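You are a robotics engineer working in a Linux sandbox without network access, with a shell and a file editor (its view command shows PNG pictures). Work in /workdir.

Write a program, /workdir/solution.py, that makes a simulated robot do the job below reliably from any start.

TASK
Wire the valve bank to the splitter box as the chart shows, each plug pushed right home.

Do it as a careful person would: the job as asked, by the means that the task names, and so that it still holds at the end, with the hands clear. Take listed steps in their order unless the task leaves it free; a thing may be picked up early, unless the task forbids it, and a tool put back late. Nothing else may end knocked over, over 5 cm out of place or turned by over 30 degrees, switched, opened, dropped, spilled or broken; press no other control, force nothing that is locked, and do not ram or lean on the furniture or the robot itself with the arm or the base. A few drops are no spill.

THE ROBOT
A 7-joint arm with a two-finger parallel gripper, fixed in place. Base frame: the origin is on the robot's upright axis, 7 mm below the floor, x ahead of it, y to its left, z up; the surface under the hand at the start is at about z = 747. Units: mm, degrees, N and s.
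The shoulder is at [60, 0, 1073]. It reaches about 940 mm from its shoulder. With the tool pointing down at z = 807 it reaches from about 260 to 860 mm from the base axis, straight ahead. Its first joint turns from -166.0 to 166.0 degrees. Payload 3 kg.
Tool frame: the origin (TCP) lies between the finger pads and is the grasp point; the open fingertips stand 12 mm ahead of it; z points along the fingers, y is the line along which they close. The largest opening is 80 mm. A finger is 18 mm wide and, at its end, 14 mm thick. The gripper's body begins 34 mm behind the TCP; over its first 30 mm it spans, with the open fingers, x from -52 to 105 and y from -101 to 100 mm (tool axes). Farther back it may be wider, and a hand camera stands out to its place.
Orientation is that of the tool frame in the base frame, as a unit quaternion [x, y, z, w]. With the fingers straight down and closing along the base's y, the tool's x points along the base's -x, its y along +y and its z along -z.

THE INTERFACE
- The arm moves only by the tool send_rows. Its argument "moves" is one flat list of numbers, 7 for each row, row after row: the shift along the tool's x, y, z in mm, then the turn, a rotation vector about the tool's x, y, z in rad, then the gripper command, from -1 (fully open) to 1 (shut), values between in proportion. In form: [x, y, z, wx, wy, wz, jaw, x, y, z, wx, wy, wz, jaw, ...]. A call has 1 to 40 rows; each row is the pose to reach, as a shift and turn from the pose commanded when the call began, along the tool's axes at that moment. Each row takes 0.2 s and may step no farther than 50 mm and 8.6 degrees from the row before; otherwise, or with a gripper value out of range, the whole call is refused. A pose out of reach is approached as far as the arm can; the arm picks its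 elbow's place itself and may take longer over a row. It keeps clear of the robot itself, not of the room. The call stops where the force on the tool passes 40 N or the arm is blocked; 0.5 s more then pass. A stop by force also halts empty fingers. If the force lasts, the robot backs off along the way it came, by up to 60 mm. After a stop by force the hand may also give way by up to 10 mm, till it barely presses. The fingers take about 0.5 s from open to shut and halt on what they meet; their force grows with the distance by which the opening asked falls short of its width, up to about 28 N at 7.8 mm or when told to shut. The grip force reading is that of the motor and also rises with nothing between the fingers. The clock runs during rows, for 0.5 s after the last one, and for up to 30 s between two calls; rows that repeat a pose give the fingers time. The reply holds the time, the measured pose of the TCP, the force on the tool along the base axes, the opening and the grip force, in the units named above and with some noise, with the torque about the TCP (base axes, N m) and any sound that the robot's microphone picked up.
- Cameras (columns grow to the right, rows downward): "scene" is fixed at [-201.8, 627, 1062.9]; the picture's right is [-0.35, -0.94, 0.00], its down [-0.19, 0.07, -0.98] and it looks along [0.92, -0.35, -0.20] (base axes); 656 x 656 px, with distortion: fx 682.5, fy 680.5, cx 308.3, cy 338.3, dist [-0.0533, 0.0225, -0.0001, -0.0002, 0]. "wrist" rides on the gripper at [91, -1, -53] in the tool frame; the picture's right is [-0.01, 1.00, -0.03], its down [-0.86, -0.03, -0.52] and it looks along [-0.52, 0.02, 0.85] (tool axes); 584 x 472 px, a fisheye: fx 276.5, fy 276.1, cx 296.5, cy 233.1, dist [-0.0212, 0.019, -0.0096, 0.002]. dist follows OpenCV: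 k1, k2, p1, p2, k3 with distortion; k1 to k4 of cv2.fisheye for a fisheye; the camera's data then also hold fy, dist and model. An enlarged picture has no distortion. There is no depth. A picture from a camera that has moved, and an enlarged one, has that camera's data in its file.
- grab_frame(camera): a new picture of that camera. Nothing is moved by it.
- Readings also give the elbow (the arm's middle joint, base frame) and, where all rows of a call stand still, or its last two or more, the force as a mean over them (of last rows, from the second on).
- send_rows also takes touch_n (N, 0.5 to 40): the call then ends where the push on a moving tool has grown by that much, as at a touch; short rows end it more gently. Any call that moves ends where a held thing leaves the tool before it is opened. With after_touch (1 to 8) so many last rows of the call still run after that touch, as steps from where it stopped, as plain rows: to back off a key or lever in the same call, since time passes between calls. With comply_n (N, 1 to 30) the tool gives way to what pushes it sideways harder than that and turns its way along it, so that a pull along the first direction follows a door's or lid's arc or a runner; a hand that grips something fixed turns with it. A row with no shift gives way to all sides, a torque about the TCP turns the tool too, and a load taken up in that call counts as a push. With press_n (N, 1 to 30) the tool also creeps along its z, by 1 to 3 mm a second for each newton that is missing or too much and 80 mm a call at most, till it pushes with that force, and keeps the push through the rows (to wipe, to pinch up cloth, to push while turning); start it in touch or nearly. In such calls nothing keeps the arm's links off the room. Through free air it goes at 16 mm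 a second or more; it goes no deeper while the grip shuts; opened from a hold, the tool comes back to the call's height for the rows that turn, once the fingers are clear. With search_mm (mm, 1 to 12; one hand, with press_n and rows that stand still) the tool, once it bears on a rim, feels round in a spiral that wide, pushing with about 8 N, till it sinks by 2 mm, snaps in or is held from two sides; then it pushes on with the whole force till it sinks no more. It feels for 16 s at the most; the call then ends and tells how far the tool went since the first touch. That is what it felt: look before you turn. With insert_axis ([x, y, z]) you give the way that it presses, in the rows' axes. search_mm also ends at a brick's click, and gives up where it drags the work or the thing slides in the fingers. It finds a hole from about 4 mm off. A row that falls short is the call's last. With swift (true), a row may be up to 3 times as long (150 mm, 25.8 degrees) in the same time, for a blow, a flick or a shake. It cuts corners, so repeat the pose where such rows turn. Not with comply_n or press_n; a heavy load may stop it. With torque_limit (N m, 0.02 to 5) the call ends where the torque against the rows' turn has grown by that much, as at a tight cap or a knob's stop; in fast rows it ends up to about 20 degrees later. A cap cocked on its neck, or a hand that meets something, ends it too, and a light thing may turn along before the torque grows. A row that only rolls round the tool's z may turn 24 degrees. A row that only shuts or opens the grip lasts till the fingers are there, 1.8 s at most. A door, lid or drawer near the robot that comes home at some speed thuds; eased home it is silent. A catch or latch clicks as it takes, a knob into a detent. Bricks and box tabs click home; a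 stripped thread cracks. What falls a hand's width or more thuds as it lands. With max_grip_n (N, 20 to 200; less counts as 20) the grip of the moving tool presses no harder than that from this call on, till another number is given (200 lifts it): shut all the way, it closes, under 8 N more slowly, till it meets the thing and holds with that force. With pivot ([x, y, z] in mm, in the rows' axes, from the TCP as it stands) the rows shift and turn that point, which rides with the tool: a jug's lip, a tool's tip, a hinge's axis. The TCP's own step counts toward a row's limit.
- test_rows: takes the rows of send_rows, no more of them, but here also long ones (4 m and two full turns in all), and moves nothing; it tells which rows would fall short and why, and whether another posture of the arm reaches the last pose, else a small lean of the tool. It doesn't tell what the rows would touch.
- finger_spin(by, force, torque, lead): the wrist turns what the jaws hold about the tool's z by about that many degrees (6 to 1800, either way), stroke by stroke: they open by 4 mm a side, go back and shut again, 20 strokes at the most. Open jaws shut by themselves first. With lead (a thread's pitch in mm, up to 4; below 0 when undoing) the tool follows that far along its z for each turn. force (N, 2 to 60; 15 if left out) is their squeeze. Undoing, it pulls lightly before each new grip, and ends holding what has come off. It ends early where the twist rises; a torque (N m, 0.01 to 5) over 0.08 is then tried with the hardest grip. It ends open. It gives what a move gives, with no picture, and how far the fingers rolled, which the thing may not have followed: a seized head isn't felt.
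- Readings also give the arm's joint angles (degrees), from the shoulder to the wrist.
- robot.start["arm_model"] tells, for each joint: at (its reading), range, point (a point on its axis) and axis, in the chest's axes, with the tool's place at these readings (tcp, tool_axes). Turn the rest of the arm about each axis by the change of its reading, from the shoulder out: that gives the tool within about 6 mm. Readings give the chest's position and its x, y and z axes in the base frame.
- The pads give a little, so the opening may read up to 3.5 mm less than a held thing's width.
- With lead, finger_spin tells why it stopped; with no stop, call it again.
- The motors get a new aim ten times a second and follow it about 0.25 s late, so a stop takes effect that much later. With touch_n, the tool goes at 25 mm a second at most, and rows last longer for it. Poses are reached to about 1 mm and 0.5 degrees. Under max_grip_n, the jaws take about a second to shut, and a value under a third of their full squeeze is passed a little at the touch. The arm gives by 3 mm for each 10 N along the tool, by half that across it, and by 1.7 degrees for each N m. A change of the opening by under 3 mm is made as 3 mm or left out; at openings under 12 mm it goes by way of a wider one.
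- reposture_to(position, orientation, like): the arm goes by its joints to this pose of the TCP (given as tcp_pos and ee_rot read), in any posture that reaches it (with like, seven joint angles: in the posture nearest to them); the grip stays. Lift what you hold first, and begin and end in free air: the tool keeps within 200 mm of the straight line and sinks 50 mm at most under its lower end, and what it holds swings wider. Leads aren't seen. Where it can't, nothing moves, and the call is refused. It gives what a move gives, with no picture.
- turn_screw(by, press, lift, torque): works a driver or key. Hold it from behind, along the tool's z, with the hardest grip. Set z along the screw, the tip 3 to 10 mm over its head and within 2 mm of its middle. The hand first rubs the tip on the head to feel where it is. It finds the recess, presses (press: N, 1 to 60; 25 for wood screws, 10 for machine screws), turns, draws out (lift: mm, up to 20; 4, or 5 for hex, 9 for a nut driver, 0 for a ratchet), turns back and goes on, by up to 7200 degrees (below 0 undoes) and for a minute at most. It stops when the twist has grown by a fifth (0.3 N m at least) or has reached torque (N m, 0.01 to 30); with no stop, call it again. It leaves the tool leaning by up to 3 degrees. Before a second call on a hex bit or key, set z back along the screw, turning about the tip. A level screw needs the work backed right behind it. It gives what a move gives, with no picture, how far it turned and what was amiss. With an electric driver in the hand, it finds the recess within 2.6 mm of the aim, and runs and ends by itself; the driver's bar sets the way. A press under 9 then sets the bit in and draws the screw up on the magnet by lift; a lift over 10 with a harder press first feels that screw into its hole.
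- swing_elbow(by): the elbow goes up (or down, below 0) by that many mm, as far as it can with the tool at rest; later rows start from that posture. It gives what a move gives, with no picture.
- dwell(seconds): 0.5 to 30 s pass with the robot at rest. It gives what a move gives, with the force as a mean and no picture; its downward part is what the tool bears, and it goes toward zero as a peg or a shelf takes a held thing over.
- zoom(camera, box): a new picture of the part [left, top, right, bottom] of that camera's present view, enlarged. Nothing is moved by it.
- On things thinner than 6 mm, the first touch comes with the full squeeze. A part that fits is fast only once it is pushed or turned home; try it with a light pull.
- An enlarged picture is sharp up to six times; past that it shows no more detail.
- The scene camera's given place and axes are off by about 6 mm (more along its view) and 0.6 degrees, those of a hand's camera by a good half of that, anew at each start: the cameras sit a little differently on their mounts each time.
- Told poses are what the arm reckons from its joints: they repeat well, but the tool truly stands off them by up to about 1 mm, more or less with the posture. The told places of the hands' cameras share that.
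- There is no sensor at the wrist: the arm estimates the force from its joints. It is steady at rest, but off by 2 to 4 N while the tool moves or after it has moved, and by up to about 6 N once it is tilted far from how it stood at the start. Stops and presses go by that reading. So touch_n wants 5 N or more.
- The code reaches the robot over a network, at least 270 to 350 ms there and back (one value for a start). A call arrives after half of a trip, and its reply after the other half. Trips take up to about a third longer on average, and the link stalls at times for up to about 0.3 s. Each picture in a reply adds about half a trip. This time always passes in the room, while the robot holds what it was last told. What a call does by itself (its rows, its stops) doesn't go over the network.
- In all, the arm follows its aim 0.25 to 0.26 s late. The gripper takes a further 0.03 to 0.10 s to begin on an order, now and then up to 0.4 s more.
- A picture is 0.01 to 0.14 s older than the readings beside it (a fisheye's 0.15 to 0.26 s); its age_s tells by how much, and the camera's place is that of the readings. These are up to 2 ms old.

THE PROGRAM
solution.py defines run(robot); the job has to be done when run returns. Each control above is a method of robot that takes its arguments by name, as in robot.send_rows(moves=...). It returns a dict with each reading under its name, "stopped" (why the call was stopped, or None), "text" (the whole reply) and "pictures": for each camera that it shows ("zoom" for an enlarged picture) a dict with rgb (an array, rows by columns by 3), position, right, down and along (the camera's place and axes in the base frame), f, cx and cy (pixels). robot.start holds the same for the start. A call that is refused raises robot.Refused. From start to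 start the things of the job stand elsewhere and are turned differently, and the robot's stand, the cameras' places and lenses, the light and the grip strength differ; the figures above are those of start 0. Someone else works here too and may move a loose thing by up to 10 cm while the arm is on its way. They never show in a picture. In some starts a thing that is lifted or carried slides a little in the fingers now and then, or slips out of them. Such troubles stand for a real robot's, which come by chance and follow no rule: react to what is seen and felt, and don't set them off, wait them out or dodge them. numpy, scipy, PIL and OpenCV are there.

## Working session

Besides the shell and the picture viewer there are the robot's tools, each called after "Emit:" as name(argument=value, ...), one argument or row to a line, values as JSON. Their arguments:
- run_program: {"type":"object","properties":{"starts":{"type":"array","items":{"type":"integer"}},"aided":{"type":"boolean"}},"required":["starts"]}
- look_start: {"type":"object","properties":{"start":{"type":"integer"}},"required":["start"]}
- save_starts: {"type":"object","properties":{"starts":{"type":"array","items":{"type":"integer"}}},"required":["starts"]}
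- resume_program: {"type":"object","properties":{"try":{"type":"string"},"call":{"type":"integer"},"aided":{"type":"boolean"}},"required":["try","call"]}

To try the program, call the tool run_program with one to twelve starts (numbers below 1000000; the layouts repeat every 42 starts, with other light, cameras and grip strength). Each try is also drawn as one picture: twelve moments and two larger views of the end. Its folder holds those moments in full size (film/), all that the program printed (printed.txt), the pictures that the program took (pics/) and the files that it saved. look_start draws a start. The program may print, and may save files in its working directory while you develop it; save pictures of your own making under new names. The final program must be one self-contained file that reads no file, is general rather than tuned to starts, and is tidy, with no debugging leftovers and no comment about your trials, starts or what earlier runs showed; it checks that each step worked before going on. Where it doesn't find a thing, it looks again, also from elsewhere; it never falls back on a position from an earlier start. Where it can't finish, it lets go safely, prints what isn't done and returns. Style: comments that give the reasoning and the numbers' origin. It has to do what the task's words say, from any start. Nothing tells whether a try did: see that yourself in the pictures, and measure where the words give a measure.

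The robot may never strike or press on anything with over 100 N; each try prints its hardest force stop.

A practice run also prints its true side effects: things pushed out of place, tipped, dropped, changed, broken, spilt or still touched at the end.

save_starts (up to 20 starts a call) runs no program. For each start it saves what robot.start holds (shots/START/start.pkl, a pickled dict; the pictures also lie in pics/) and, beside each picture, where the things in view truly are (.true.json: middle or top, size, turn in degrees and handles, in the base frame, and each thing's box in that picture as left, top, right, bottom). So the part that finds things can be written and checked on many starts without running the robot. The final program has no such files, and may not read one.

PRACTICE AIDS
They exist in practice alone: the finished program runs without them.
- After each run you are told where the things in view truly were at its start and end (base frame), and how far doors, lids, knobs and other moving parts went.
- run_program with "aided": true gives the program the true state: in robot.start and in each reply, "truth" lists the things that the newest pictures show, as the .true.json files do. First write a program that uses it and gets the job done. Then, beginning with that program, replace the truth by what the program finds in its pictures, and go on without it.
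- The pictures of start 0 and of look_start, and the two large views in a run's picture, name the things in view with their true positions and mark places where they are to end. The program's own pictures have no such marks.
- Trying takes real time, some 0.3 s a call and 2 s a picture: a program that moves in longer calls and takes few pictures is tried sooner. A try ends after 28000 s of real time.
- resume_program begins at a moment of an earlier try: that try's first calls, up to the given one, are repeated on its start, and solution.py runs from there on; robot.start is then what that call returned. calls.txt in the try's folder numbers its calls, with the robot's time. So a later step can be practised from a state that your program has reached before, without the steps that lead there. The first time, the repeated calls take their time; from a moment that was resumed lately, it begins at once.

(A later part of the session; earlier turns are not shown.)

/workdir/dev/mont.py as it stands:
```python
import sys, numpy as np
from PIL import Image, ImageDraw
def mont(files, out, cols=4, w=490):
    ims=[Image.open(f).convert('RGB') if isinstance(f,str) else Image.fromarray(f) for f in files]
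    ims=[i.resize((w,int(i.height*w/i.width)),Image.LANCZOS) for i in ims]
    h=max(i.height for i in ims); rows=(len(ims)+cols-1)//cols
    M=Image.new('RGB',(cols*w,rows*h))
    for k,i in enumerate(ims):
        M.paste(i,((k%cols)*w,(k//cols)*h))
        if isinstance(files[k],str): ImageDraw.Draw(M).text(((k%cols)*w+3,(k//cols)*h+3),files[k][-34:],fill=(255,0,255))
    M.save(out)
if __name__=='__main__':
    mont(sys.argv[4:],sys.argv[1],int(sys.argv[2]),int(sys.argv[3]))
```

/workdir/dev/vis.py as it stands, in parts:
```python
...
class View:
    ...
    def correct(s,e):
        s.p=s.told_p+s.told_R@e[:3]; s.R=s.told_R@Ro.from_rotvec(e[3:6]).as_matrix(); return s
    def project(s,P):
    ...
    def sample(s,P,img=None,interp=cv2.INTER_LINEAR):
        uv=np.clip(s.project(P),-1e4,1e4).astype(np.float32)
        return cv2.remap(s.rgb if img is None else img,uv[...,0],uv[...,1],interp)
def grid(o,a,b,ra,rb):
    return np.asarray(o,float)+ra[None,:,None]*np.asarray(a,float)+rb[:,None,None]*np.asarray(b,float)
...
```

Emit:
run_program(
  starts=[0,1,5,10,12,18,22,24,27],
  aided=true,
)

```text
start 0: the program ran to its end; ended at 44 s after 26 calls; force stops 0; side effects: none; picture: runs/005_start0/film.png
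truly, at the start (base frame, mm): yellow lead middle [588.0, 360.0, 760.0]; yellow plug middle [404.0, 583.0, 763.0], turned 37.0 degrees; yellow plug middle [801.0, 189.0, 763.0], turned -94.0 degrees; red lead middle [572.0, 373.0, 760.0]; red plug middle [368.0, 570.0, 763.0], turned 67.0 degrees; red plug middle [767.0, 162.0, 762.0], turned -133.0 degrees; green lead middle [576.0, 336.0, 761.0]; green plug middle [407.0, 515.0, 763.0], turned 98.0 degrees; green plug middle [755.0, 131.0, 762.0], turned -114.0 degrees; blue lead middle [540.0, 332.0, 758.0]; blue plug middle [335.0, 517.0, 762.0], turned 63.0 degrees; blue plug middle [721.0, 111.0, 762.0], turned -136.0 degrees; valve bank middle [552.0, 546.0, 792.0], turned -46.0 degrees; wiring board middle [629.0, 411.0, 751.0], turned -46.0 degrees
truly, at the end (base frame, mm): yellow lead middle [588.0, 360.0, 760.0]; yellow plug middle [404.0, 583.0, 763.0], turned 37.0 degrees; yellow plug middle [801.0, 189.0, 763.0], turned -94.0 degrees; red lead middle [572.0, 373.0, 760.0]; red plug middle [368.0, 570.0, 763.0], turned 67.0 degrees; red plug middle [767.0, 162.0, 762.0], turned -133.0 degrees; green lead middle [576.0, 336.0, 761.0]; green plug middle [407.0, 515.0, 763.0], turned 98.0 degrees; green plug middle [755.0, 131.0, 762.0], turned -114.0 degrees; blue lead middle [540.0, 332.0, 758.0]; blue plug middle [335.0, 517.0, 762.0], turned 63.0 degrees; blue plug middle [721.0, 111.0, 762.0], turned -136.0 degrees; wiring board middle [629.0, 411.0, 751.0], turned -46.0 degrees; splitter box middle [768.0, 324.0, 791.0], turned -46.0 degrees; valve bank middle [552.0, 546.0, 792.0], turned -46.0 degrees; wiring chart middle [823.0, 601.0, 871.0], turned -46.0 degrees

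start 1: the program ran to its end; ended at 45 s after 26 calls; force stops 0; side effects: none; picture: runs/005_start1/film.png
truly, at the start (base frame, mm): yellow lead middle [624.0, 384.0, 755.0]; yellow plug middle [409.0, 586.0, 759.0], turned 47.0 degrees; yellow plug middle [839.0, 181.0, 759.0], turned -133.0 degrees; red lead middle [550.0, 383.0, 757.0]; red plug middle [360.0, 586.0, 759.0], turned 51.0 degrees; red plug middle [729.0, 175.0, 759.0], turned -119.0 degrees; green lead middle [581.0, 343.0, 755.0]; green plug middle [366.0, 534.0, 759.0], turned 51.0 degrees; green plug middle [785.0, 145.0, 759.0], turned -148.0 degrees; blue lead middle [532.0, 330.0, 755.0]; blue plug middle [317.0, 533.0, 759.0], turned 47.0 degrees; blue plug middle [748.0, 127.0, 759.0], turned -133.0 degrees
truly, at the end (base frame, mm): yellow lead middle [624.0, 384.0, 755.0]; yellow plug middle [409.0, 586.0, 759.0], turned 47.0 degrees; yellow plug middle [839.0, 181.0, 759.0], turned -133.0 degrees; red lead middle [550.0, 383.0, 757.0]; red plug middle [360.0, 586.0, 759.0], turned 51.0 degrees; red plug middle [729.0, 175.0, 759.0], turned -119.0 degrees; green lead middle [581.0, 343.0, 755.0]; green plug middle [366.0, 534.0, 759.0], turned 51.0 degrees; green plug middle [785.0, 145.0, 759.0], turned -148.0 degrees; blue lead middle [532.0, 330.0, 755.0]; blue plug middle [317.0, 533.0, 759.0], turned 47.0 degrees; blue plug middle [748.0, 127.0, 759.0], turned -133.0 degrees; wiring board middle [642.0, 425.0, 748.0], turned -43.0 degrees; valve bank middle [560.0, 556.0, 790.0], turned -43.0 degrees; splitter box middle [785.0, 343.0, 789.0], turned -43.0 degrees; wiring chart middle [842.0, 624.0, 884.0], turned -43.0 degrees

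start 5: the program ran to its end; ended at 46 s after 26 calls; force stops 0; side effects: none; picture: runs/005_start5/film.png
truly, at the start (base frame, mm): yellow lead middle [630.0, 421.0, 743.0]; yellow plug middle [451.0, 649.0, 747.0], turned 50.0 degrees; yellow plug middle [846.0, 250.0, 747.0], turned -91.0 degrees; red lead middle [594.0, 442.0, 743.0]; red plug middle [391.0, 626.0, 747.0], turned 84.0 degrees; red plug middle [786.0, 227.0, 747.0], turned -132.0 degrees; green lead middle [567.0, 370.0, 743.0]; green plug middle [398.0, 582.0, 747.0], turned 61.0 degrees; green plug middle [745.0, 224.0, 748.0], turned -73.0 degrees; blue lead middle [556.0, 390.0, 743.0]; blue plug middle [350.0, 576.0, 747.0], turned 54.0 degrees; blue plug middle [741.0, 175.0, 747.0], turned -140.0 degrees
truly, at the end (base frame, mm): yellow lead middle [630.0, 421.0, 743.0]; yellow plug middle [451.0, 649.0, 747.0], turned 50.0 degrees; yellow plug middle [846.0, 250.0, 747.0], turned -91.0 degrees; red lead middle [594.0, 442.0, 743.0]; red plug middle [391.0, 626.0, 747.0], turned 84.0 degrees; red plug middle [786.0, 227.0, 747.0], turned -132.0 degrees; green lead middle [567.0, 370.0, 743.0]; green plug middle [398.0, 582.0, 747.0], turned 61.0 degrees; green plug middle [745.0, 224.0, 748.0], turned -73.0 degrees; blue lead middle [556.0, 390.0, 743.0]; blue plug middle [350.0, 576.0, 747.0], turned 54.0 degrees; blue plug middle [741.0, 175.0, 747.0], turned -140.0 degrees; wiring board middle [648.0, 476.0, 736.0], turned -45.0 degrees; splitter box middle [788.0, 389.0, 774.0], turned -45.0 degrees; valve bank middle [570.0, 610.0, 775.0], turned -45.0 degrees; wiring chart middle [842.0, 697.0, 872.0], turned -46.0 degrees

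start 10: the program ran to its end; ended at 44 s after 26 calls; force stops 0; side effects: none; picture: runs/005_start10/film.png
truly, at the start (base frame, mm): yellow lead middle [582.0, -218.0, 749.0]; yellow plug middle [616.0, 75.0, 753.0], turned -6.0 degrees; yellow plug middle [549.0, -510.0, 753.0], turned 173.0 degrees; red lead middle [496.0, -188.0, 751.0]; red plug middle [576.0, 63.0, 754.0], turned -47.0 degrees; red plug middle [519.0, -471.0, 753.0], turned 173.0 degrees; green lead middle [517.0, -202.0, 749.0]; green plug middle [547.0, 78.0, 753.0], turned -9.0 degrees; green plug middle [498.0, -484.0, 753.0], turned 179.0 degrees; blue lead middle [485.0, -183.0, 749.0]; blue plug middle [527.0, 85.0, 753.0], turned -23.0 degrees; blue plug middle [466.0, -455.0, 753.0], turned 168.0 degrees; splitter box middle [646.0, -371.0, 781.0], turned -96.0 degrees; wiring board middle [626.0, -207.0, 742.0], turned -96.0 degrees; valve bank middle [681.0, -63.0, 782.0], turned -96.0 degrees
truly, at the end (base frame, mm): yellow lead middle [582.0, -218.0, 749.0]; yellow plug middle [616.0, 75.0, 753.0], turned -6.0 degrees; yellow plug middle [549.0, -510.0, 753.0], turned 173.0 degrees; red lead middle [496.0, -188.0, 751.0]; red plug middle [576.0, 63.0, 754.0], turned -47.0 degrees; red plug middle [519.0, -471.0, 753.0], turned 173.0 degrees; green lead middle [517.0, -202.0, 749.0]; green plug middle [547.0, 78.0, 753.0], turned -9.0 degrees; green plug middle [498.0, -484.0, 753.0], turned 179.0 degrees; blue lead middle [485.0, -183.0, 749.0]; blue plug middle [527.0, 85.0, 753.0], turned -23.0 degrees; blue plug middle [466.0, -455.0, 753.0], turned 168.0 degrees; wiring board middle [626.0, -207.0, 742.0], turned -96.0 degrees; splitter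 box middle [646.0, -371.0, 781.0], turned -96.0 degrees; valve bank middle [681.0, -63.0, 782.0], turned -96.0 degrees; wiring chart middle [896.0, -238.0, 878.0], turned -96.0 degrees

start 12: the program ran to its end; ended at 43 s after 26 calls; force stops 0; side effects: none; picture: runs/005_start12/film.png
truly, at the start (base frame, mm): yellow lead middle [609.0, -167.0, 757.0]; yellow plug middle [645.0, 70.0, 759.0], turned -66.0 degrees; yellow plug middle [666.0, -431.0, 758.0], turned 167.0 degrees; red lead middle [603.0, -169.0, 754.0]; red plug middle [586.0, 125.0, 758.0], turned 3.0 degrees; red plug middle [619.0, -462.0, 758.0], turned -177.0 degrees; green lead middle [572.0, -225.0, 754.0]; green plug middle [539.0, 38.0, 759.0], turned 5.0 degrees; green plug middle [588.0, -505.0, 758.0], turned 180.0 degrees; blue lead middle [534.0, -180.0, 754.0]; blue plug middle [541.0, 101.0, 758.0], turned -29.0 degrees; blue plug middle [551.0, -471.0, 758.0], turned -177.0 degrees; wiring board middle [679.0, -184.0, 747.0], turned -87.0 degrees; valve bank middle [710.0, -32.0, 787.0], turned -87.0 degrees; splitter box middle [727.0, -342.0, 786.0], turned -87.0 degrees
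truly, at the end (base frame, mm): yellow lead middle [609.0, -167.0, 757.0]; yellow plug middle [645.0, 70.0, 759.0], turned -66.0 degrees; yellow plug middle [666.0, -431.0, 758.0], turned 167.0 degrees; red lead middle [603.0, -169.0, 754.0]; red plug middle [586.0, 125.0, 758.0], turned 3.0 degrees; red plug middle [619.0, -462.0, 758.0], turned -177.0 degrees; green lead middle [572.0, -225.0, 754.0]; green plug middle [539.0, 38.0, 759.0], turned 5.0 degrees; green plug middle [588.0, -505.0, 758.0], turned 180.0 degrees; blue lead middle [534.0, -180.0, 754.0]; blue plug middle [541.0, 101.0, 758.0], turned -29.0 degrees; blue plug middle [551.0, -471.0, 758.0], turned -177.0 degrees; wiring board middle [679.0, -184.0, 747.0], turned -87.0 degrees; splitter box middle [727.0, -342.0, 786.0], turned -87.0 degrees; valve bank middle [710.0, -32.0, 787.0], turned -87.0 degrees; wiring chart middle [951.0, -169.0, 871.0], turned -87.0 degrees

start 18: the program ran to its end; ended at 43 s after 26 calls; force stops 0; side effects: none; picture: runs/005_start18/film.png
truly, at the start (base frame, mm): yellow lead middle [737.0, -83.0, 746.0]; yellow plug middle [708.0, 210.0, 751.0], turned 6.0 degrees; yellow plug middle [766.0, -377.0, 751.0], turned -174.0 degrees; red lead middle [698.0, -65.0, 746.0]; red plug middle [669.0, 224.0, 751.0], turned 17.0 degrees; red plug middle [680.0, -351.0, 751.0], turned 162.0 degrees; green lead middle [661.0, -106.0, 747.0]; green plug middle [645.0, 150.0, 751.0], turned -44.0 degrees; green plug middle [699.0, -388.0, 751.0], turned -174.0 degrees; blue lead middle [641.0, -52.0, 746.0]; blue plug middle [603.0, 230.0, 751.0], turned 6.0 degrees; blue plug middle [642.0, -327.0, 751.0], turned -167.0 degrees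; valve bank middle [801.0, 89.0, 781.0], turned -84.0 degrees; wiring board middle [777.0, -64.0, 739.0], turned -84.0 degrees
truly, at the end (base frame, mm): yellow lead middle [737.0, -83.0, 746.0]; yellow plug middle [708.0, 210.0, 751.0], turned 6.0 degrees; yellow plug middle [766.0, -377.0, 751.0], turned -174.0 degrees; red lead middle [698.0, -65.0, 746.0]; red plug middle [669.0, 224.0, 751.0], turned 17.0 degrees; red plug middle [680.0, -351.0, 751.0], turned 162.0 degrees; green lead middle [661.0, -106.0, 747.0]; green plug middle [645.0, 150.0, 751.0], turned -44.0 degrees; green plug middle [699.0, -388.0, 751.0], turned -174.0 degrees; blue lead middle [641.0, -52.0, 746.0]; blue plug middle [603.0, 230.0, 751.0], turned 6.0 degrees; blue plug middle [642.0, -327.0, 751.0], turned -167.0 degrees; wiring board middle [777.0, -64.0, 739.0], turned -84.0 degrees; valve bank middle [801.0, 89.0, 781.0], turned -84.0 degrees; splitter box middle [832.0, -220.0, 780.0], turned -84.0 degrees; wiring chart middle [1048.0, -37.0, 861.0], turned -84.0 degrees

start 22: the program ran to its end; ended at 45 s after 26 calls; force stops 0; side effects: none; picture: runs/005_start22/film.png
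truly, at the start (base frame, mm): yellow lead middle [571.0, 362.0, 743.0]; yellow plug middle [427.0, 597.0, 746.0], turned 51.0 degrees; yellow plug middle [776.0, 192.0, 746.0], turned -119.0 degrees; red lead middle [548.0, 384.0, 741.0]; red plug middle [367.0, 602.0, 746.0], turned 61.0 degrees; red plug middle [738.0, 167.0, 746.0], turned -140.0 degrees; green lead middle [550.0, 351.0, 741.0]; green plug middle [356.0, 564.0, 746.0], turned 41.0 degrees; green plug middle [712.0, 124.0, 746.0], turned -167.0 degrees; blue lead middle [498.0, 344.0, 741.0]; blue plug middle [308.0, 569.0, 746.0], turned 40.0 degrees; blue plug middle [689.0, 119.0, 746.0], turned -140.0 degrees
truly, at the end (base frame, mm): yellow lead middle [571.0, 362.0, 743.0]; yellow plug middle [427.0, 597.0, 746.0], turned 51.0 degrees; yellow plug middle [776.0, 192.0, 746.0], turned -119.0 degrees; red lead middle [548.0, 384.0, 741.0]; red plug middle [367.0, 602.0, 746.0], turned 61.0 degrees; red plug middle [738.0, 167.0, 746.0], turned -140.0 degrees; green lead middle [550.0, 351.0, 741.0]; green plug middle [356.0, 564.0, 746.0], turned 41.0 degrees; green plug middle [712.0, 124.0, 746.0], turned -167.0 degrees; blue lead middle [498.0, 344.0, 741.0]; blue plug middle [308.0, 569.0, 746.0], turned 40.0 degrees; blue plug middle [689.0, 119.0, 746.0], turned -140.0 degrees; wiring board middle [618.0, 425.0, 734.0], turned -50.0 degrees; splitter box middle [751.0, 329.0, 775.0], turned -50.0 degrees; valve bank middle [551.0, 565.0, 776.0], turned -50.0 degrees; wiring chart middle [850.0, 586.0, 857.0], turned -51.0 degrees

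start 24: the program ran to its end; ended at 46 s after 26 calls; force stops 0; side effects: none; picture: runs/005_start24/film.png
truly, at the start (base frame, mm): yellow lead middle [634.0, -15.0, 743.0]; yellow plug middle [607.0, 278.0, 747.0], turned 5.0 degrees; yellow plug middle [661.0, -307.0, 747.0], turned -175.0 degrees; red lead middle [596.0, 2.0, 744.0]; red plug middle [580.0, 274.0, 747.0], turned 31.0 degrees; red plug middle [631.0, -263.0, 748.0], turned -142.0 degrees; green lead middle [579.0, -29.0, 744.0]; green plug middle [545.0, 229.0, 748.0], turned 20.0 degrees; green plug middle [597.0, -281.0, 747.0], turned -159.0 degrees; blue lead middle [538.0, 15.0, 743.0]; blue plug middle [557.0, 296.0, 747.0], turned -31.0 degrees; blue plug middle [571.0, -272.0, 747.0], turned -172.0 degrees; valve bank middle [700.0, 157.0, 775.0], turned -85.0 degrees
truly, at the end (base frame, mm): yellow lead middle [634.0, -15.0, 743.0]; yellow plug middle [607.0, 278.0, 747.0], turned 5.0 degrees; yellow plug middle [661.0, -307.0, 747.0], turned -175.0 degrees; red lead middle [596.0, 2.0, 744.0]; red plug middle [580.0, 274.0, 747.0], turned 31.0 degrees; red plug middle [631.0, -263.0, 748.0], turned -142.0 degrees; green lead middle [579.0, -29.0, 744.0]; green plug middle [545.0, 229.0, 748.0], turned 20.0 degrees; green plug middle [597.0, -281.0, 747.0], turned -159.0 degrees; blue lead middle [538.0, 15.0, 743.0]; blue plug middle [557.0, 296.0, 747.0], turned -31.0 degrees; blue plug middle [571.0, -272.0, 747.0], turned -172.0 degrees; wiring board middle [674.0, 4.0, 736.0], turned -85.0 degrees; splitter box middle [728.0, -152.0, 774.0], turned -85.0 degrees; valve bank middle [700.0, 157.0, 775.0], turned -85.0 degrees; wiring chart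 middle [952.0, 20.0, 855.0], turned -82.0 degrees

start 27: the program ran to its end; ended at 44 s after 26 calls; force stops 0; side effects: none; picture: runs/005_start27/film.png
truly, at the start (base frame, mm): yellow lead middle [223.0, 587.0, 742.0]; yellow plug middle [-73.0, 591.0, 747.0], turned 89.0 degrees; yellow plug middle [518.0, 582.0, 747.0], turned -91.0 degrees; red lead middle [187.0, 553.0, 742.0]; red plug middle [-108.0, 558.0, 747.0], turned 89.0 degrees; red plug middle [482.0, 549.0, 747.0], turned -91.0 degrees; green lead middle [231.0, 530.0, 742.0]; green plug middle [-61.0, 524.0, 747.0], turned 82.0 degrees; green plug middle [524.0, 515.0, 747.0], turned -99.0 degrees; blue lead middle [191.0, 485.0, 742.0]; blue plug middle [-104.0, 490.0, 747.0], turned 89.0 degrees; blue plug middle [486.0, 481.0, 747.0], turned -91.0 degrees; valve bank middle [59.0, 670.0, 777.0], turned -1.0 degrees
truly, at the end (base frame, mm): yellow lead middle [223.0, 587.0, 742.0]; yellow plug middle [-73.0, 591.0, 747.0], turned 89.0 degrees; yellow plug middle [518.0, 582.0, 747.0], turned -91.0 degrees; red lead middle [187.0, 553.0, 742.0]; red plug middle [-108.0, 558.0, 747.0], turned 89.0 degrees; red plug middle [482.0, 549.0, 747.0], turned -91.0 degrees; green lead middle [231.0, 530.0, 742.0]; green plug middle [-61.0, 524.0, 747.0], turned 82.0 degrees; green plug middle [524.0, 515.0, 747.0], turned -99.0 degrees; blue lead middle [191.0, 485.0, 742.0]; blue plug middle [-104.0, 490.0, 747.0], turned 89.0 degrees; blue plug middle [486.0, 481.0, 747.0], turned -91.0 degrees; wiring board middle [208.0, 629.0, 735.0], turned -1.0 degrees; splitter box middle [369.0, 666.0, 776.0], turned -1.0 degrees; valve bank middle [59.0, 670.0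, 777.0], turned -1.0 degrees; wiring chart middle [212.0, 914.0, 859.0], turned -2.0 degrees
```

```bash
cd /workdir; cat runs/005_*/printed.txt; cat > dev/data.py <<'E'
import sys; sys.path.insert(0,'/workdir/dev')
import pickle,numpy as np
from mont import mont
S5=[0,1,5,10,12,18,22,24,27]
def load5(s): return pickle.load(open(f'/workdir/runs/005_start{s}/log.pkl','rb'))
def truth(L):
    T={}
    for n,r in L:
        for t in r.get('truth',[]): T[t['name']]=t
    return T
E
python3 - <<'E'
import sys; sys.path.insert(0,'dev')
from data import *; from vis import *
ims=[]
for s in S5:
    L=load5(s); D=dict(L); O,yaw=L[0][1]['frame']; B=Ro.from_euler('z',yaw,degrees=True).as_matrix()
    v=View(L[0][1]['pictures']['wrist'])
    ims.append(v.sample(grid(O+[0,0,72],B[:,0],-B[:,1],np.arange(-380,380.),np.arange(-300,300.))))
    ims.append(D['chart']['pictures']['wrist']['rgb'][::-1,::-1].copy())
    ims.append(D['pv']['pictures']['wrist']['rgb'][::-1,::-1].copy())
mont(ims,'/tmp/m1.png',6,330)
E
```

```text
(no output)
```

View /tmp/m1.png

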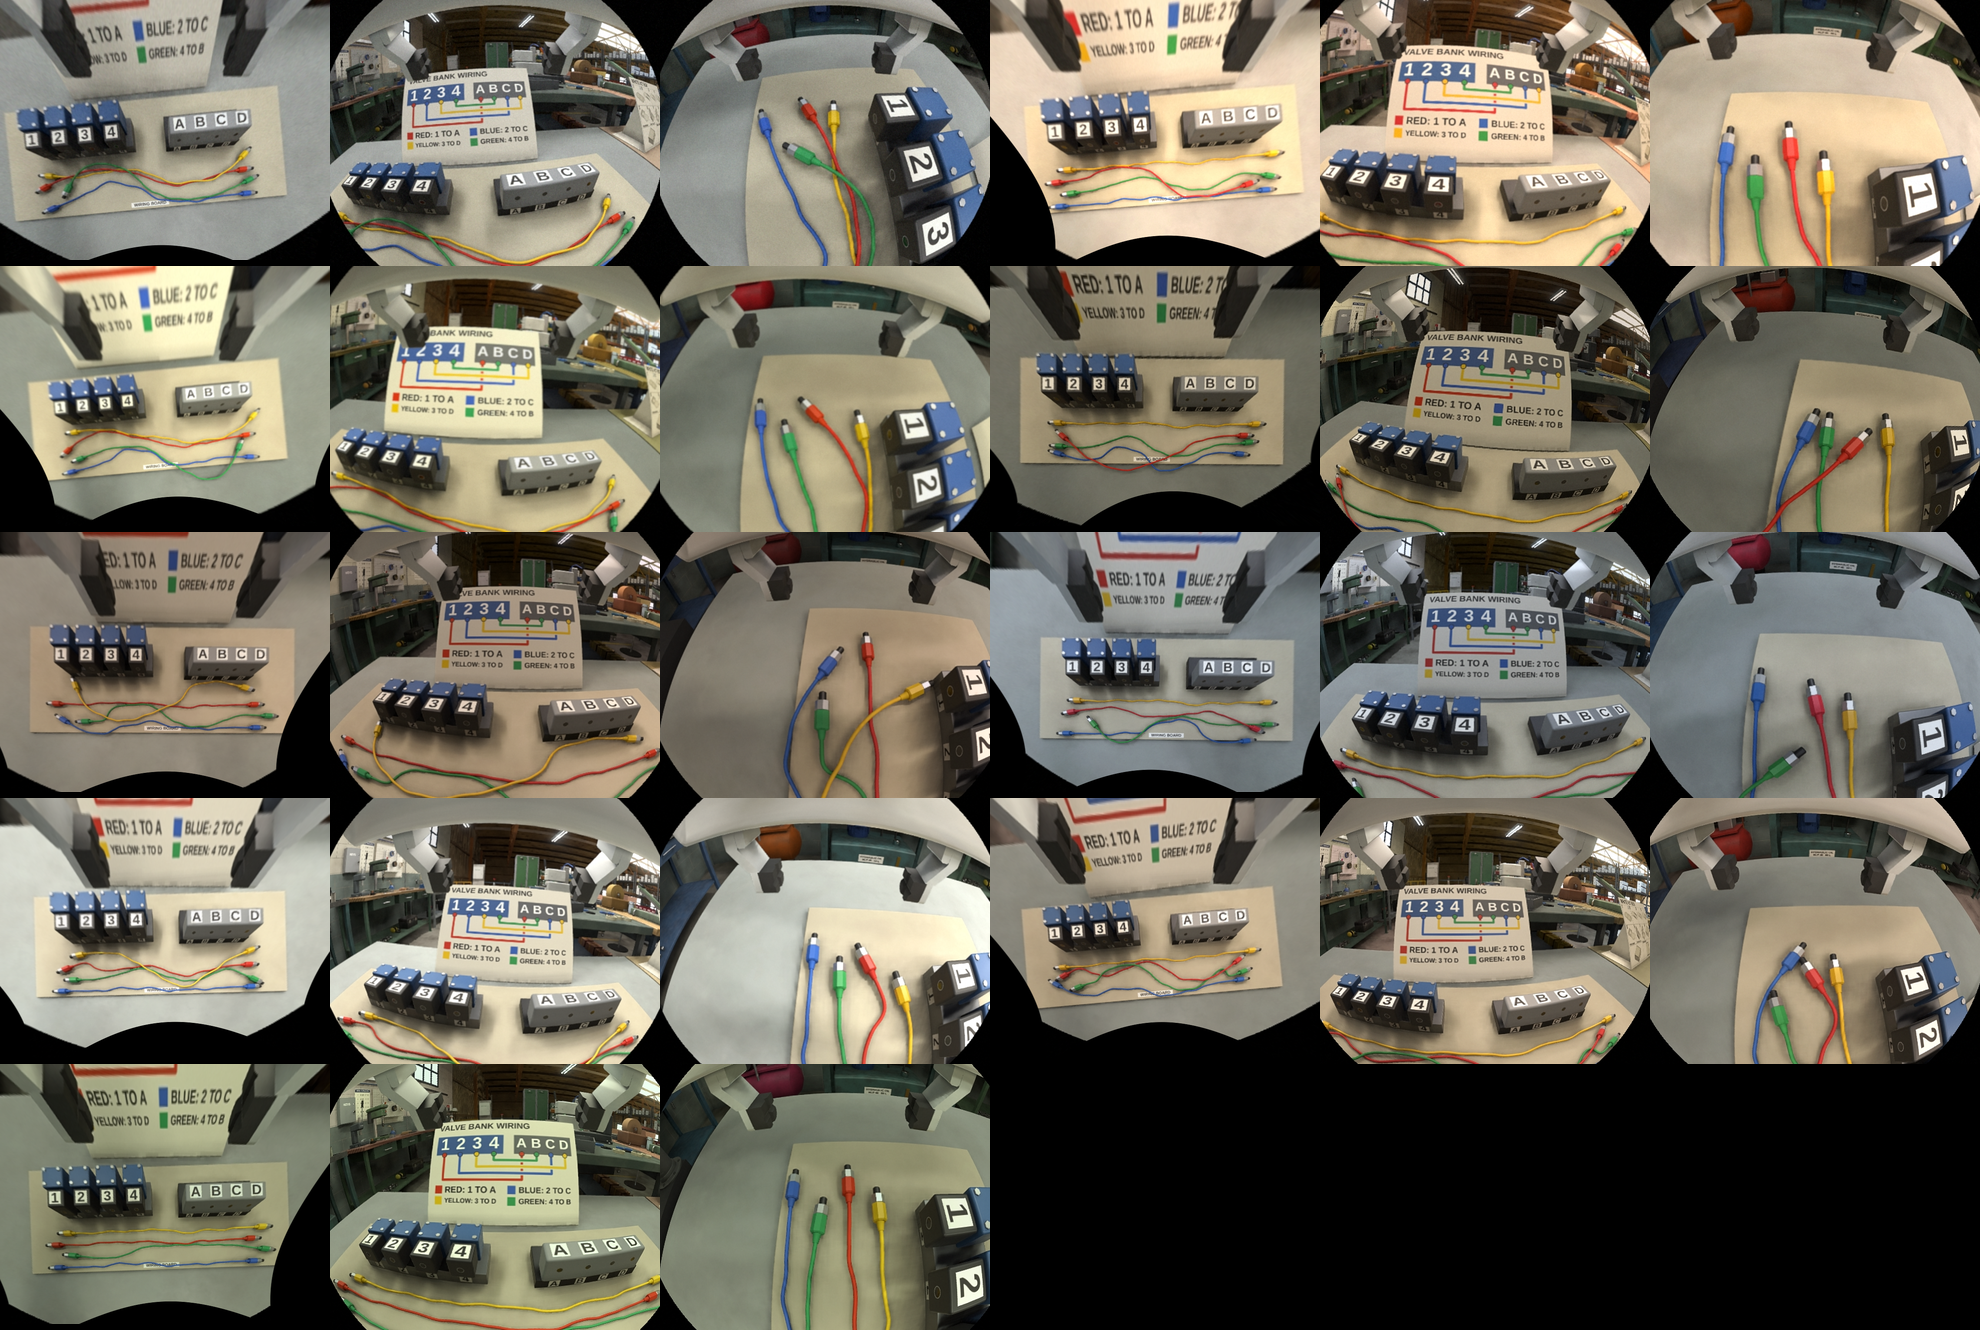

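```bash
cd /workdir; python3 - <<'E'
import sys; sys.path.insert(0,'dev')
from data import *; from vis import *
ims=[]
for s in [0,1,5,22]:
    L=load5(s); D=dict(L); T=truth(L); b=T['wiring board']; B=Ro.from_euler('z',b['yaw'],degrees=True).as_matrix(); O=np.array(b['centre'])+[0,0,4]
    print(s,[(k,T[k]['size']) for k in T if 'lead' not in k and 'plug' not in k])
    for n,u,k in(('v0',-150,'valve bank'),('s0',160,'splitter box')):
        v=View(D[n]['pictures']['wrist'])
        im=v.sample(grid(O+[0,0,T['splitter box']['size'][2]],B[:,0],-B[:,1],u+np.arange(-140,140.,1/3),np.arange(-100,40.,1/3)))
        for x in range(0,840,30): im[:8,x]=255,0,255
        for y in range(0,420,30): im[y,:8]=255,0,255
        ims.append(im)
mont(ims,'/tmp/m1.png',2,840)
E
```

```text
0 [('wiring board', [800.0, 320.0, 8.0]), ('splitter box', [199.0, 87.0, 72.0]), ('valve bank', [248.0, 87.0, 74.0]), ('wiring chart', [392.0, 180.0, 248.0])]
1 [('wiring board', [800.0, 320.0, 8.0]), ('valve bank', [262.0, 92.0, 78.0]), ('splitter box', [209.0, 92.0, 75.0]), ('wiring chart', [443.0, 203.0, 280.0])]
5 [('wiring board', [800.0, 320.0, 8.0]), ('splitter box', [190.0, 84.0, 68.0]), ('valve bank', [238.0, 84.0, 70.0]), ('wiring chart', [443.0, 203.0, 280.0])]
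22 [('wiring board', [800.0, 320.0, 8.0]), ('splitter box', [205.0, 90.0, 74.0]), ('valve bank', [256.0, 90.0, 76.0]), ('wiring chart', [402.0, 184.0, 254.0])]
```

View /tmp/m1.png

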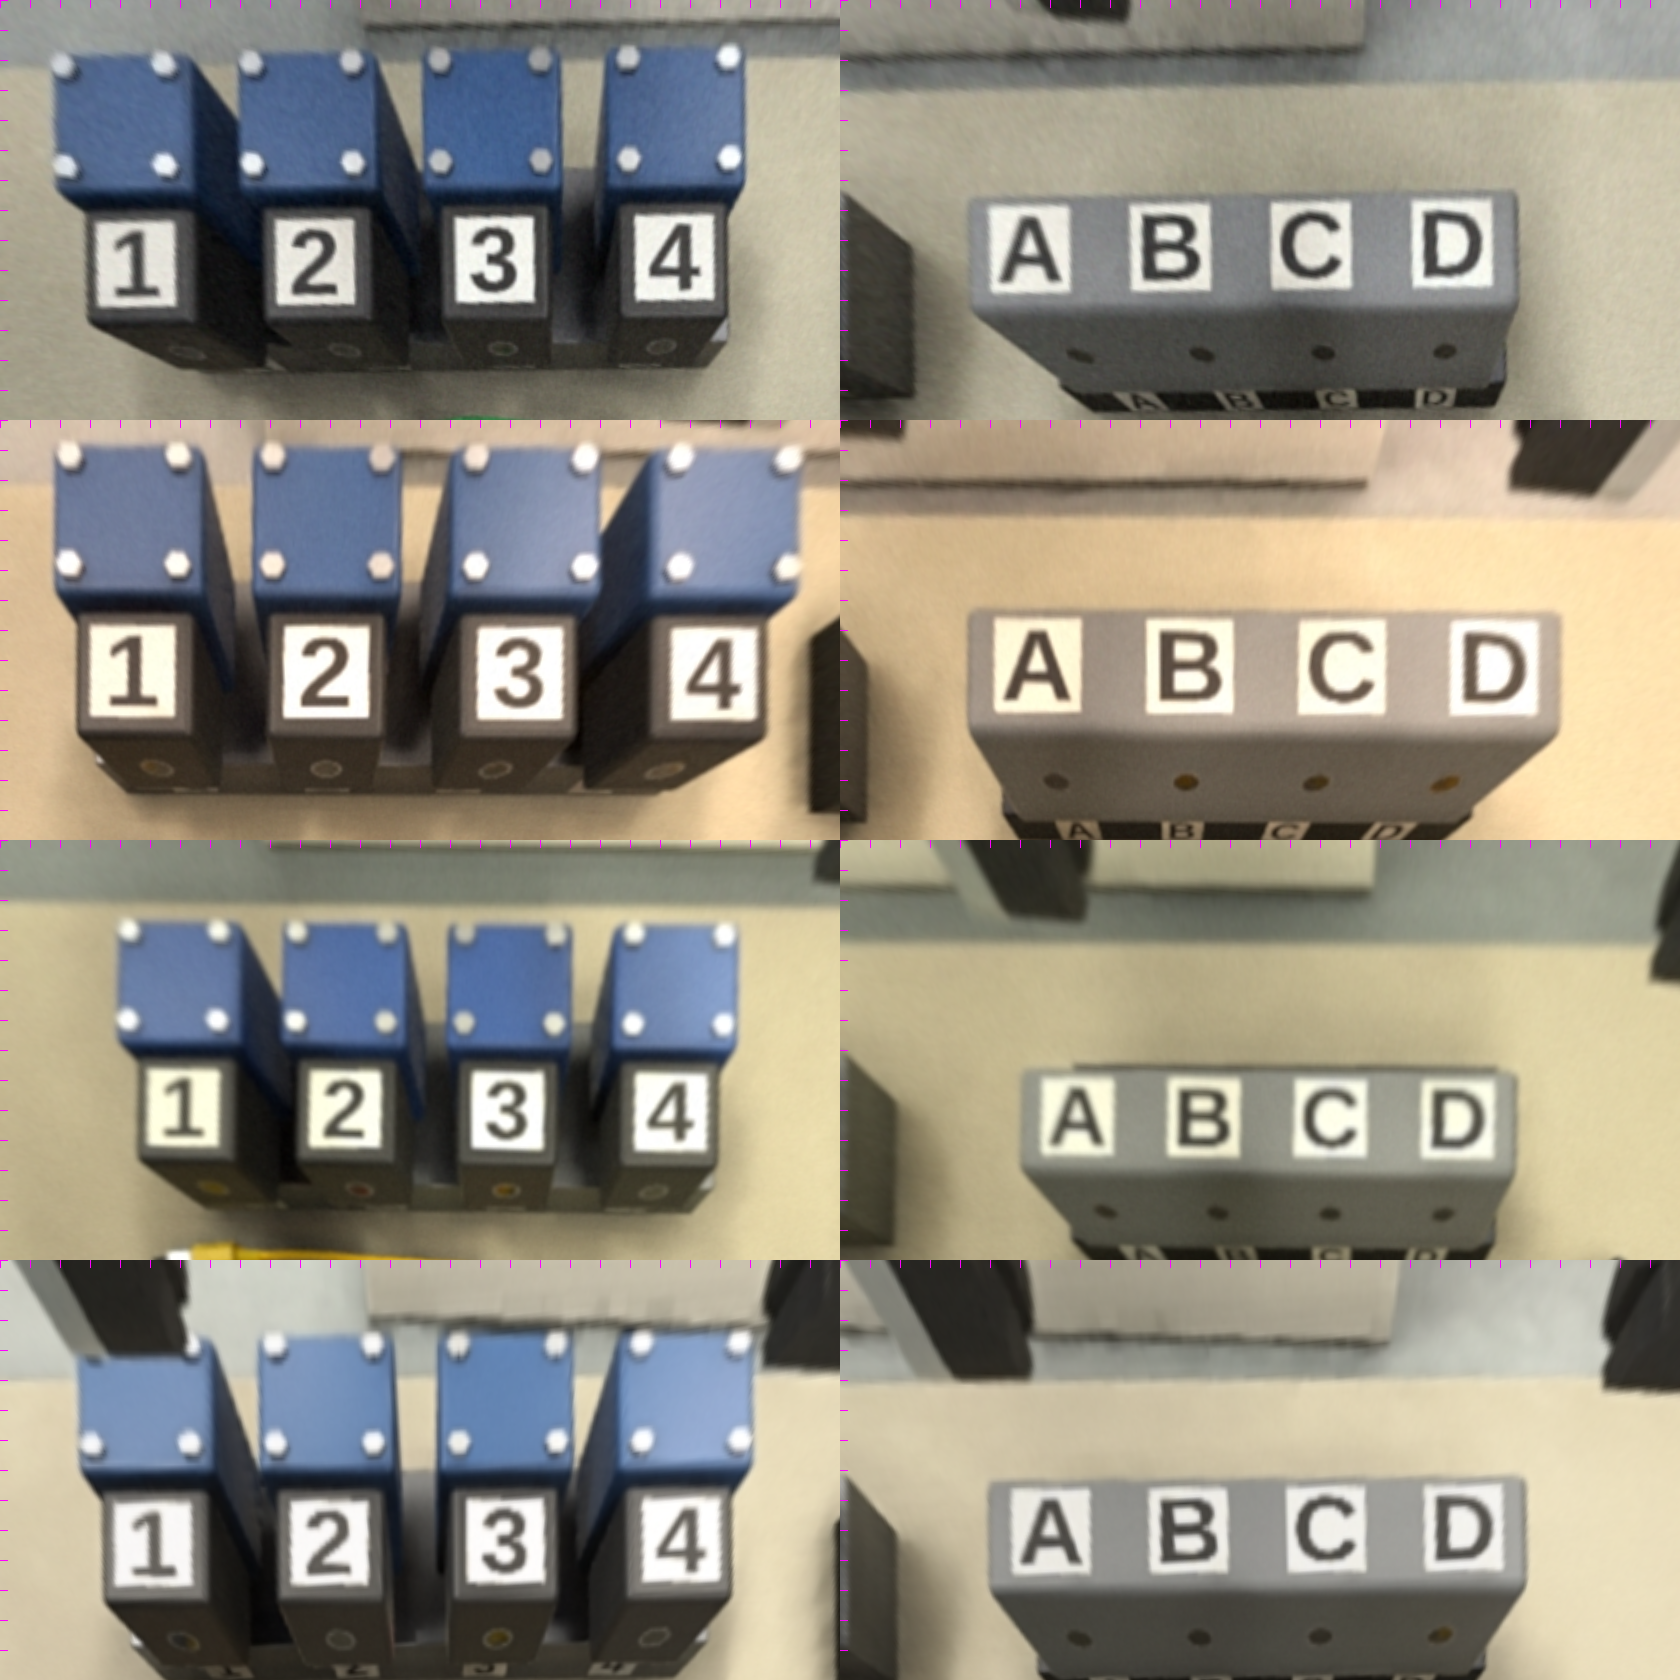

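```bash
cd /workdir; cat > dev/lab.py <<'E'
from vis import *
import itertools
from scipy.optimize import least_squares
LW,LH=27.,29.5
def rz(a): return Ro.from_euler('z',a,degrees=True).as_matrix()
def grey(im): return im.astype(np.float32).mean(-1)
def label_response(g,res,s,slack):
    g=cv2.GaussianBlur(np.log(g+25),(0,0),0.8/res)
    gy,gx=np.gradient(g,res)
    w,h=LW*s/res,LH*s/res; k=2*int(slack/res)+1
    sides=[]
    for sign in (1,-1):
        e=ndi.uniform_filter1d(ndi.maximum_filter1d(sign*gx,k,axis=1),int(h*.8)|1,axis=0); sides.append(np.roll(e,sign*round(w/2),1))
        e=ndi.uniform_filter1d(ndi.maximum_filter1d(sign*gy,k,axis=0),int(w*.8)|1,axis=1); sides.append(np.roll(e,sign*round(h/2),0))
    return np.min(sides,0)
def find_labels(v,O,yaw):
    B=rz(yaw); G=grid(O,B[:,0],B[:,1],np.arange(-400,400.),np.arange(-150,150.))
    S=label_response(grey(v.sample(G)),1.,1.,3)
    ij=np.argwhere((S==ndi.maximum_filter(S,21))&(S>0.03)); sc=S[tuple(ij.T)]; o=np.argsort(-sc)[:40]
    P=G[tuple(ij[o].T)]; sc=sc[o]
    rows=[]
    for a,b in itertools.permutations(range(len(P)),2):
        d=(P[b]-P[a])@B/3
        if 38<d[0]<72 and abs(d[1])<0.35*d[0]:
            D=np.linalg.norm(P[None]-np.linspace(P[a],P[b],4)[:,None],axis=2)
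            if D.min(1).max()<5: rows.append((d[0],D.argmin(1)))
    best=None
    for (pa,a),(pb,b) in itertools.permutations(rows,2):
        Q=P[np.r_[a,b]]; d=Q[4:].mean(0)-Q[:4].mean(0)
        if 0.75<pb/pa<0.85 and 270<d@B[:,0]<350:
            off=np.abs(np.cross(Q-Q.mean(0),d)[:,2]/np.linalg.norm(d)).max()
            if off<6 and (best is None or sc[np.r_[a,b]].sum()>best[0]): best=(sc[np.r_[a,b]].sum(),Q,sc[np.r_[a,b]].min(),len(P))
    return best
def peak(p):
    i=int(np.clip(np.argmax(p),1,len(p)-2)); a,b,c=p[i-1:i+2]
    return i+np.clip(0.5*(a-c)/min(a-2*b+c,-1e-9),-1,1)
def label_centre(v,P,B,s,reach):
    res=.5; r=np.arange(-20-reach,20+reach+.1,res); G=grid(P,B[:,0],B[:,1],r,r)
    S=label_response(grey(v.sample(G)),res,s,1.5)[40:-40,40:-40]
    S=cv2.GaussianBlur(S,(0,0),2)
    i,j=np.unravel_index(S.argmax(),S.shape)
    if S[i,j]<0.03: return None
    P=G[i+40,j+40]; sizes=[]
    for a,b,w in ((B[:,0],B[:,1],LW*s),(B[:,1],B[:,0],LH*s)):
        t=np.arange(-4,4.01,.1); e=[]
        for sign in (1,-1):
            prof=grey(v.sample(grid(P,sign*a,b,w/2+t,np.arange(-11,11.1,.5)),interp=cv2.INTER_CUBIC)).mean(0)
            e.append(t[0]+.1*peak(-ndi.gaussian_filter1d(prof,4,order=1,mode='nearest')))
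        P=P+a*(e[0]-e[1])/2; sizes.append(e[0]+e[1])
    if np.abs(sizes).max()>2.5: return None
    return P,sizes
def model(x):
    B=rz(x[3]); s=x[4]
    u=np.r_[-150+60*s*(np.arange(4)-1.5),160+48*s*(np.arange(4)-1.5)]
    return x[:3]+u[:,None]*B[:,0]
E
cat > dev/t_ba.py <<'E'
from data import *; from lab import *
np.set_printoptions(precision=2,suppress=True,linewidth=200)
out={}
for s in S5:
    L=load5(s); T=truth(L); O,yaw=L[0][1]['frame']; b=T['wiring board']
    V=[(n,View(r['pictures']['wrist'])) for n,r in L]
    f=find_labels(V[0][1],O+[0,0,72],yaw); Q=f[1]; d=Q[4:].mean(0)-Q[:4].mean(0)
    x=np.r_[Q.mean(0),np.degrees(np.arctan2(d[1],d[0])),1,np.zeros(6)]
    obs=[(0,k,V[0][1].project(Q[k])) for k in range(8)]
    def res(x,pts=None):
        M=model(x) if len(x)==11 else model(x)+x[11:35].reshape(8,3)@rz(x[3]).T
        for n,v in V: v.correct(x[5:11])
        return np.concatenate([(V[i][1].project(M[k])-uv)/0.5 for i,k,uv in obs]+[x[5:8]/3,x[8:11]/.006,x[11:]/5])
    x=least_squares(res,x).x; res(x); obs=[]; sz=[]
    for i,(n,v) in enumerate(V):
        for k,P in enumerate(model(x)):
            if (P-v.p)[2]/np.linalg.norm(P-v.p)>-0.55: continue
            c=label_centre(v,P,rz(x[3]),x[4],8)
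            if c is not None: obs.append((i,k,v.project(c[0]))); sz.append(c[1])
        x=least_squares(res,x,loss='soft_l1').x; res(x)
    r0=res(x)[:2*len(obs)]*.5
    y=least_squares(res,np.r_[x,np.zeros(24)],loss='soft_l1').x; r=res(y)[:2*len(obs)].reshape(-1,2)*.5
    print(s,'min score',f[2:],'n',len(obs),'rms',r0.std().round(2),r.std().round(2),'size',np.median(sz,0),'s',T['valve bank']['size'][0]/250,T['splitter box']['size'][0]/200,y[4].round(4),'cam',y[5:8],np.degrees(y[8:11]))
    print('   pos',(y[:3]-b['centre']-[0,0,4])@rz(y[3]),y[3].round(2),b['yaw'],'\n',y[11:].reshape(8,3).T)
    if s in (0,1):
      for i,(n,v) in enumerate(V):
        m=[j for j,o in enumerate(obs) if o[0]==i]
        if m: print('     ',n,len(m),r[m].mean(0),r[m].std(0))
    out[s]=y
pickle.dump(out,open('/tmp/ba5.pkl','wb'))
E
cd dev; time python3 t_ba.py
```

```text
0 min score (np.float32(0.08672913), 40) n 45 rms 1.14 0.57 size [-0.16 -0.58] s 0.992 0.995 0.9701 cam [-5.23  0.12  4.58] [0.34 0.12 0.3 ]
   pos [ 0.09 14.92 69.59] -45.53 -46.0 
 [[-0.08 -1.1   0.29  1.81  1.16  0.13 -0.72 -1.44]
 [-1.05  0.52  0.54  0.33 -0.07 -0.04 -0.06 -0.19]
 [ 0.63 -1.8  -2.04 -2.    1.34  1.3   1.14  1.17]]
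      over 8 [ 0.14 -0.09] [0.1  0.12]
      chart 4 [0.02 0.05] [0.1  0.06]
      v0 4 [ 0.21 -0.47] [0.36 0.04]
      v1 3 [-0.25  0.13] [0.17 0.2 ]
      pv 3 [ 0.01 -0.13] [0.19 0.19]
      v2 4 [ 0.4  -0.91] [0.82 2.12]
      s0 4 [-0.08 -0.2 ] [0.2  0.03]
      s1 4 [-0.08  0.25] [0.21 0.09]
      s2 3 [-0.07  0.28] [0.07 0.06]
      ps 1 [-0.17 -0.19] [0. 0.]
      over 7 [-0.07  0.19] [0.12 0.32]Traceback (most recent call last):
  File "/workdir/dev/t_ba.py", line 7, in <module>
    f=find_labels(V[0][1],O+[0,0,72],yaw); Q=f[1]; d=Q[4:].mean(0)-Q[:4].mean(0)
                                             ~^^^
TypeError: 'NoneType' object is not subscriptable

real	0m1.533s
user	0m1.661s
sys	0m0.056s
```

```bash
cd /workdir/dev; python3 - <<'E'
from data import *; from lab import *
ims=[]
for s in [1,22,5]:
    L=load5(s); O,yaw=L[0][1]['frame']; v=View(L[0][1]['pictures']['wrist'])
    B=rz(yaw); G=grid(O+[0,0,72],B[:,0],B[:,1],np.arange(-400,400.),np.arange(-150,150.))
    im=v.sample(G); S=label_response(grey(im),1.,1.,3)
    ims+=[im[::-1].copy(),np.dstack([np.clip(S[::-1]*1500,0,255).astype(np.uint8)]*3)]
mont(ims,'/tmp/m1.png',2,800)
E
```

```text
(no output)
```

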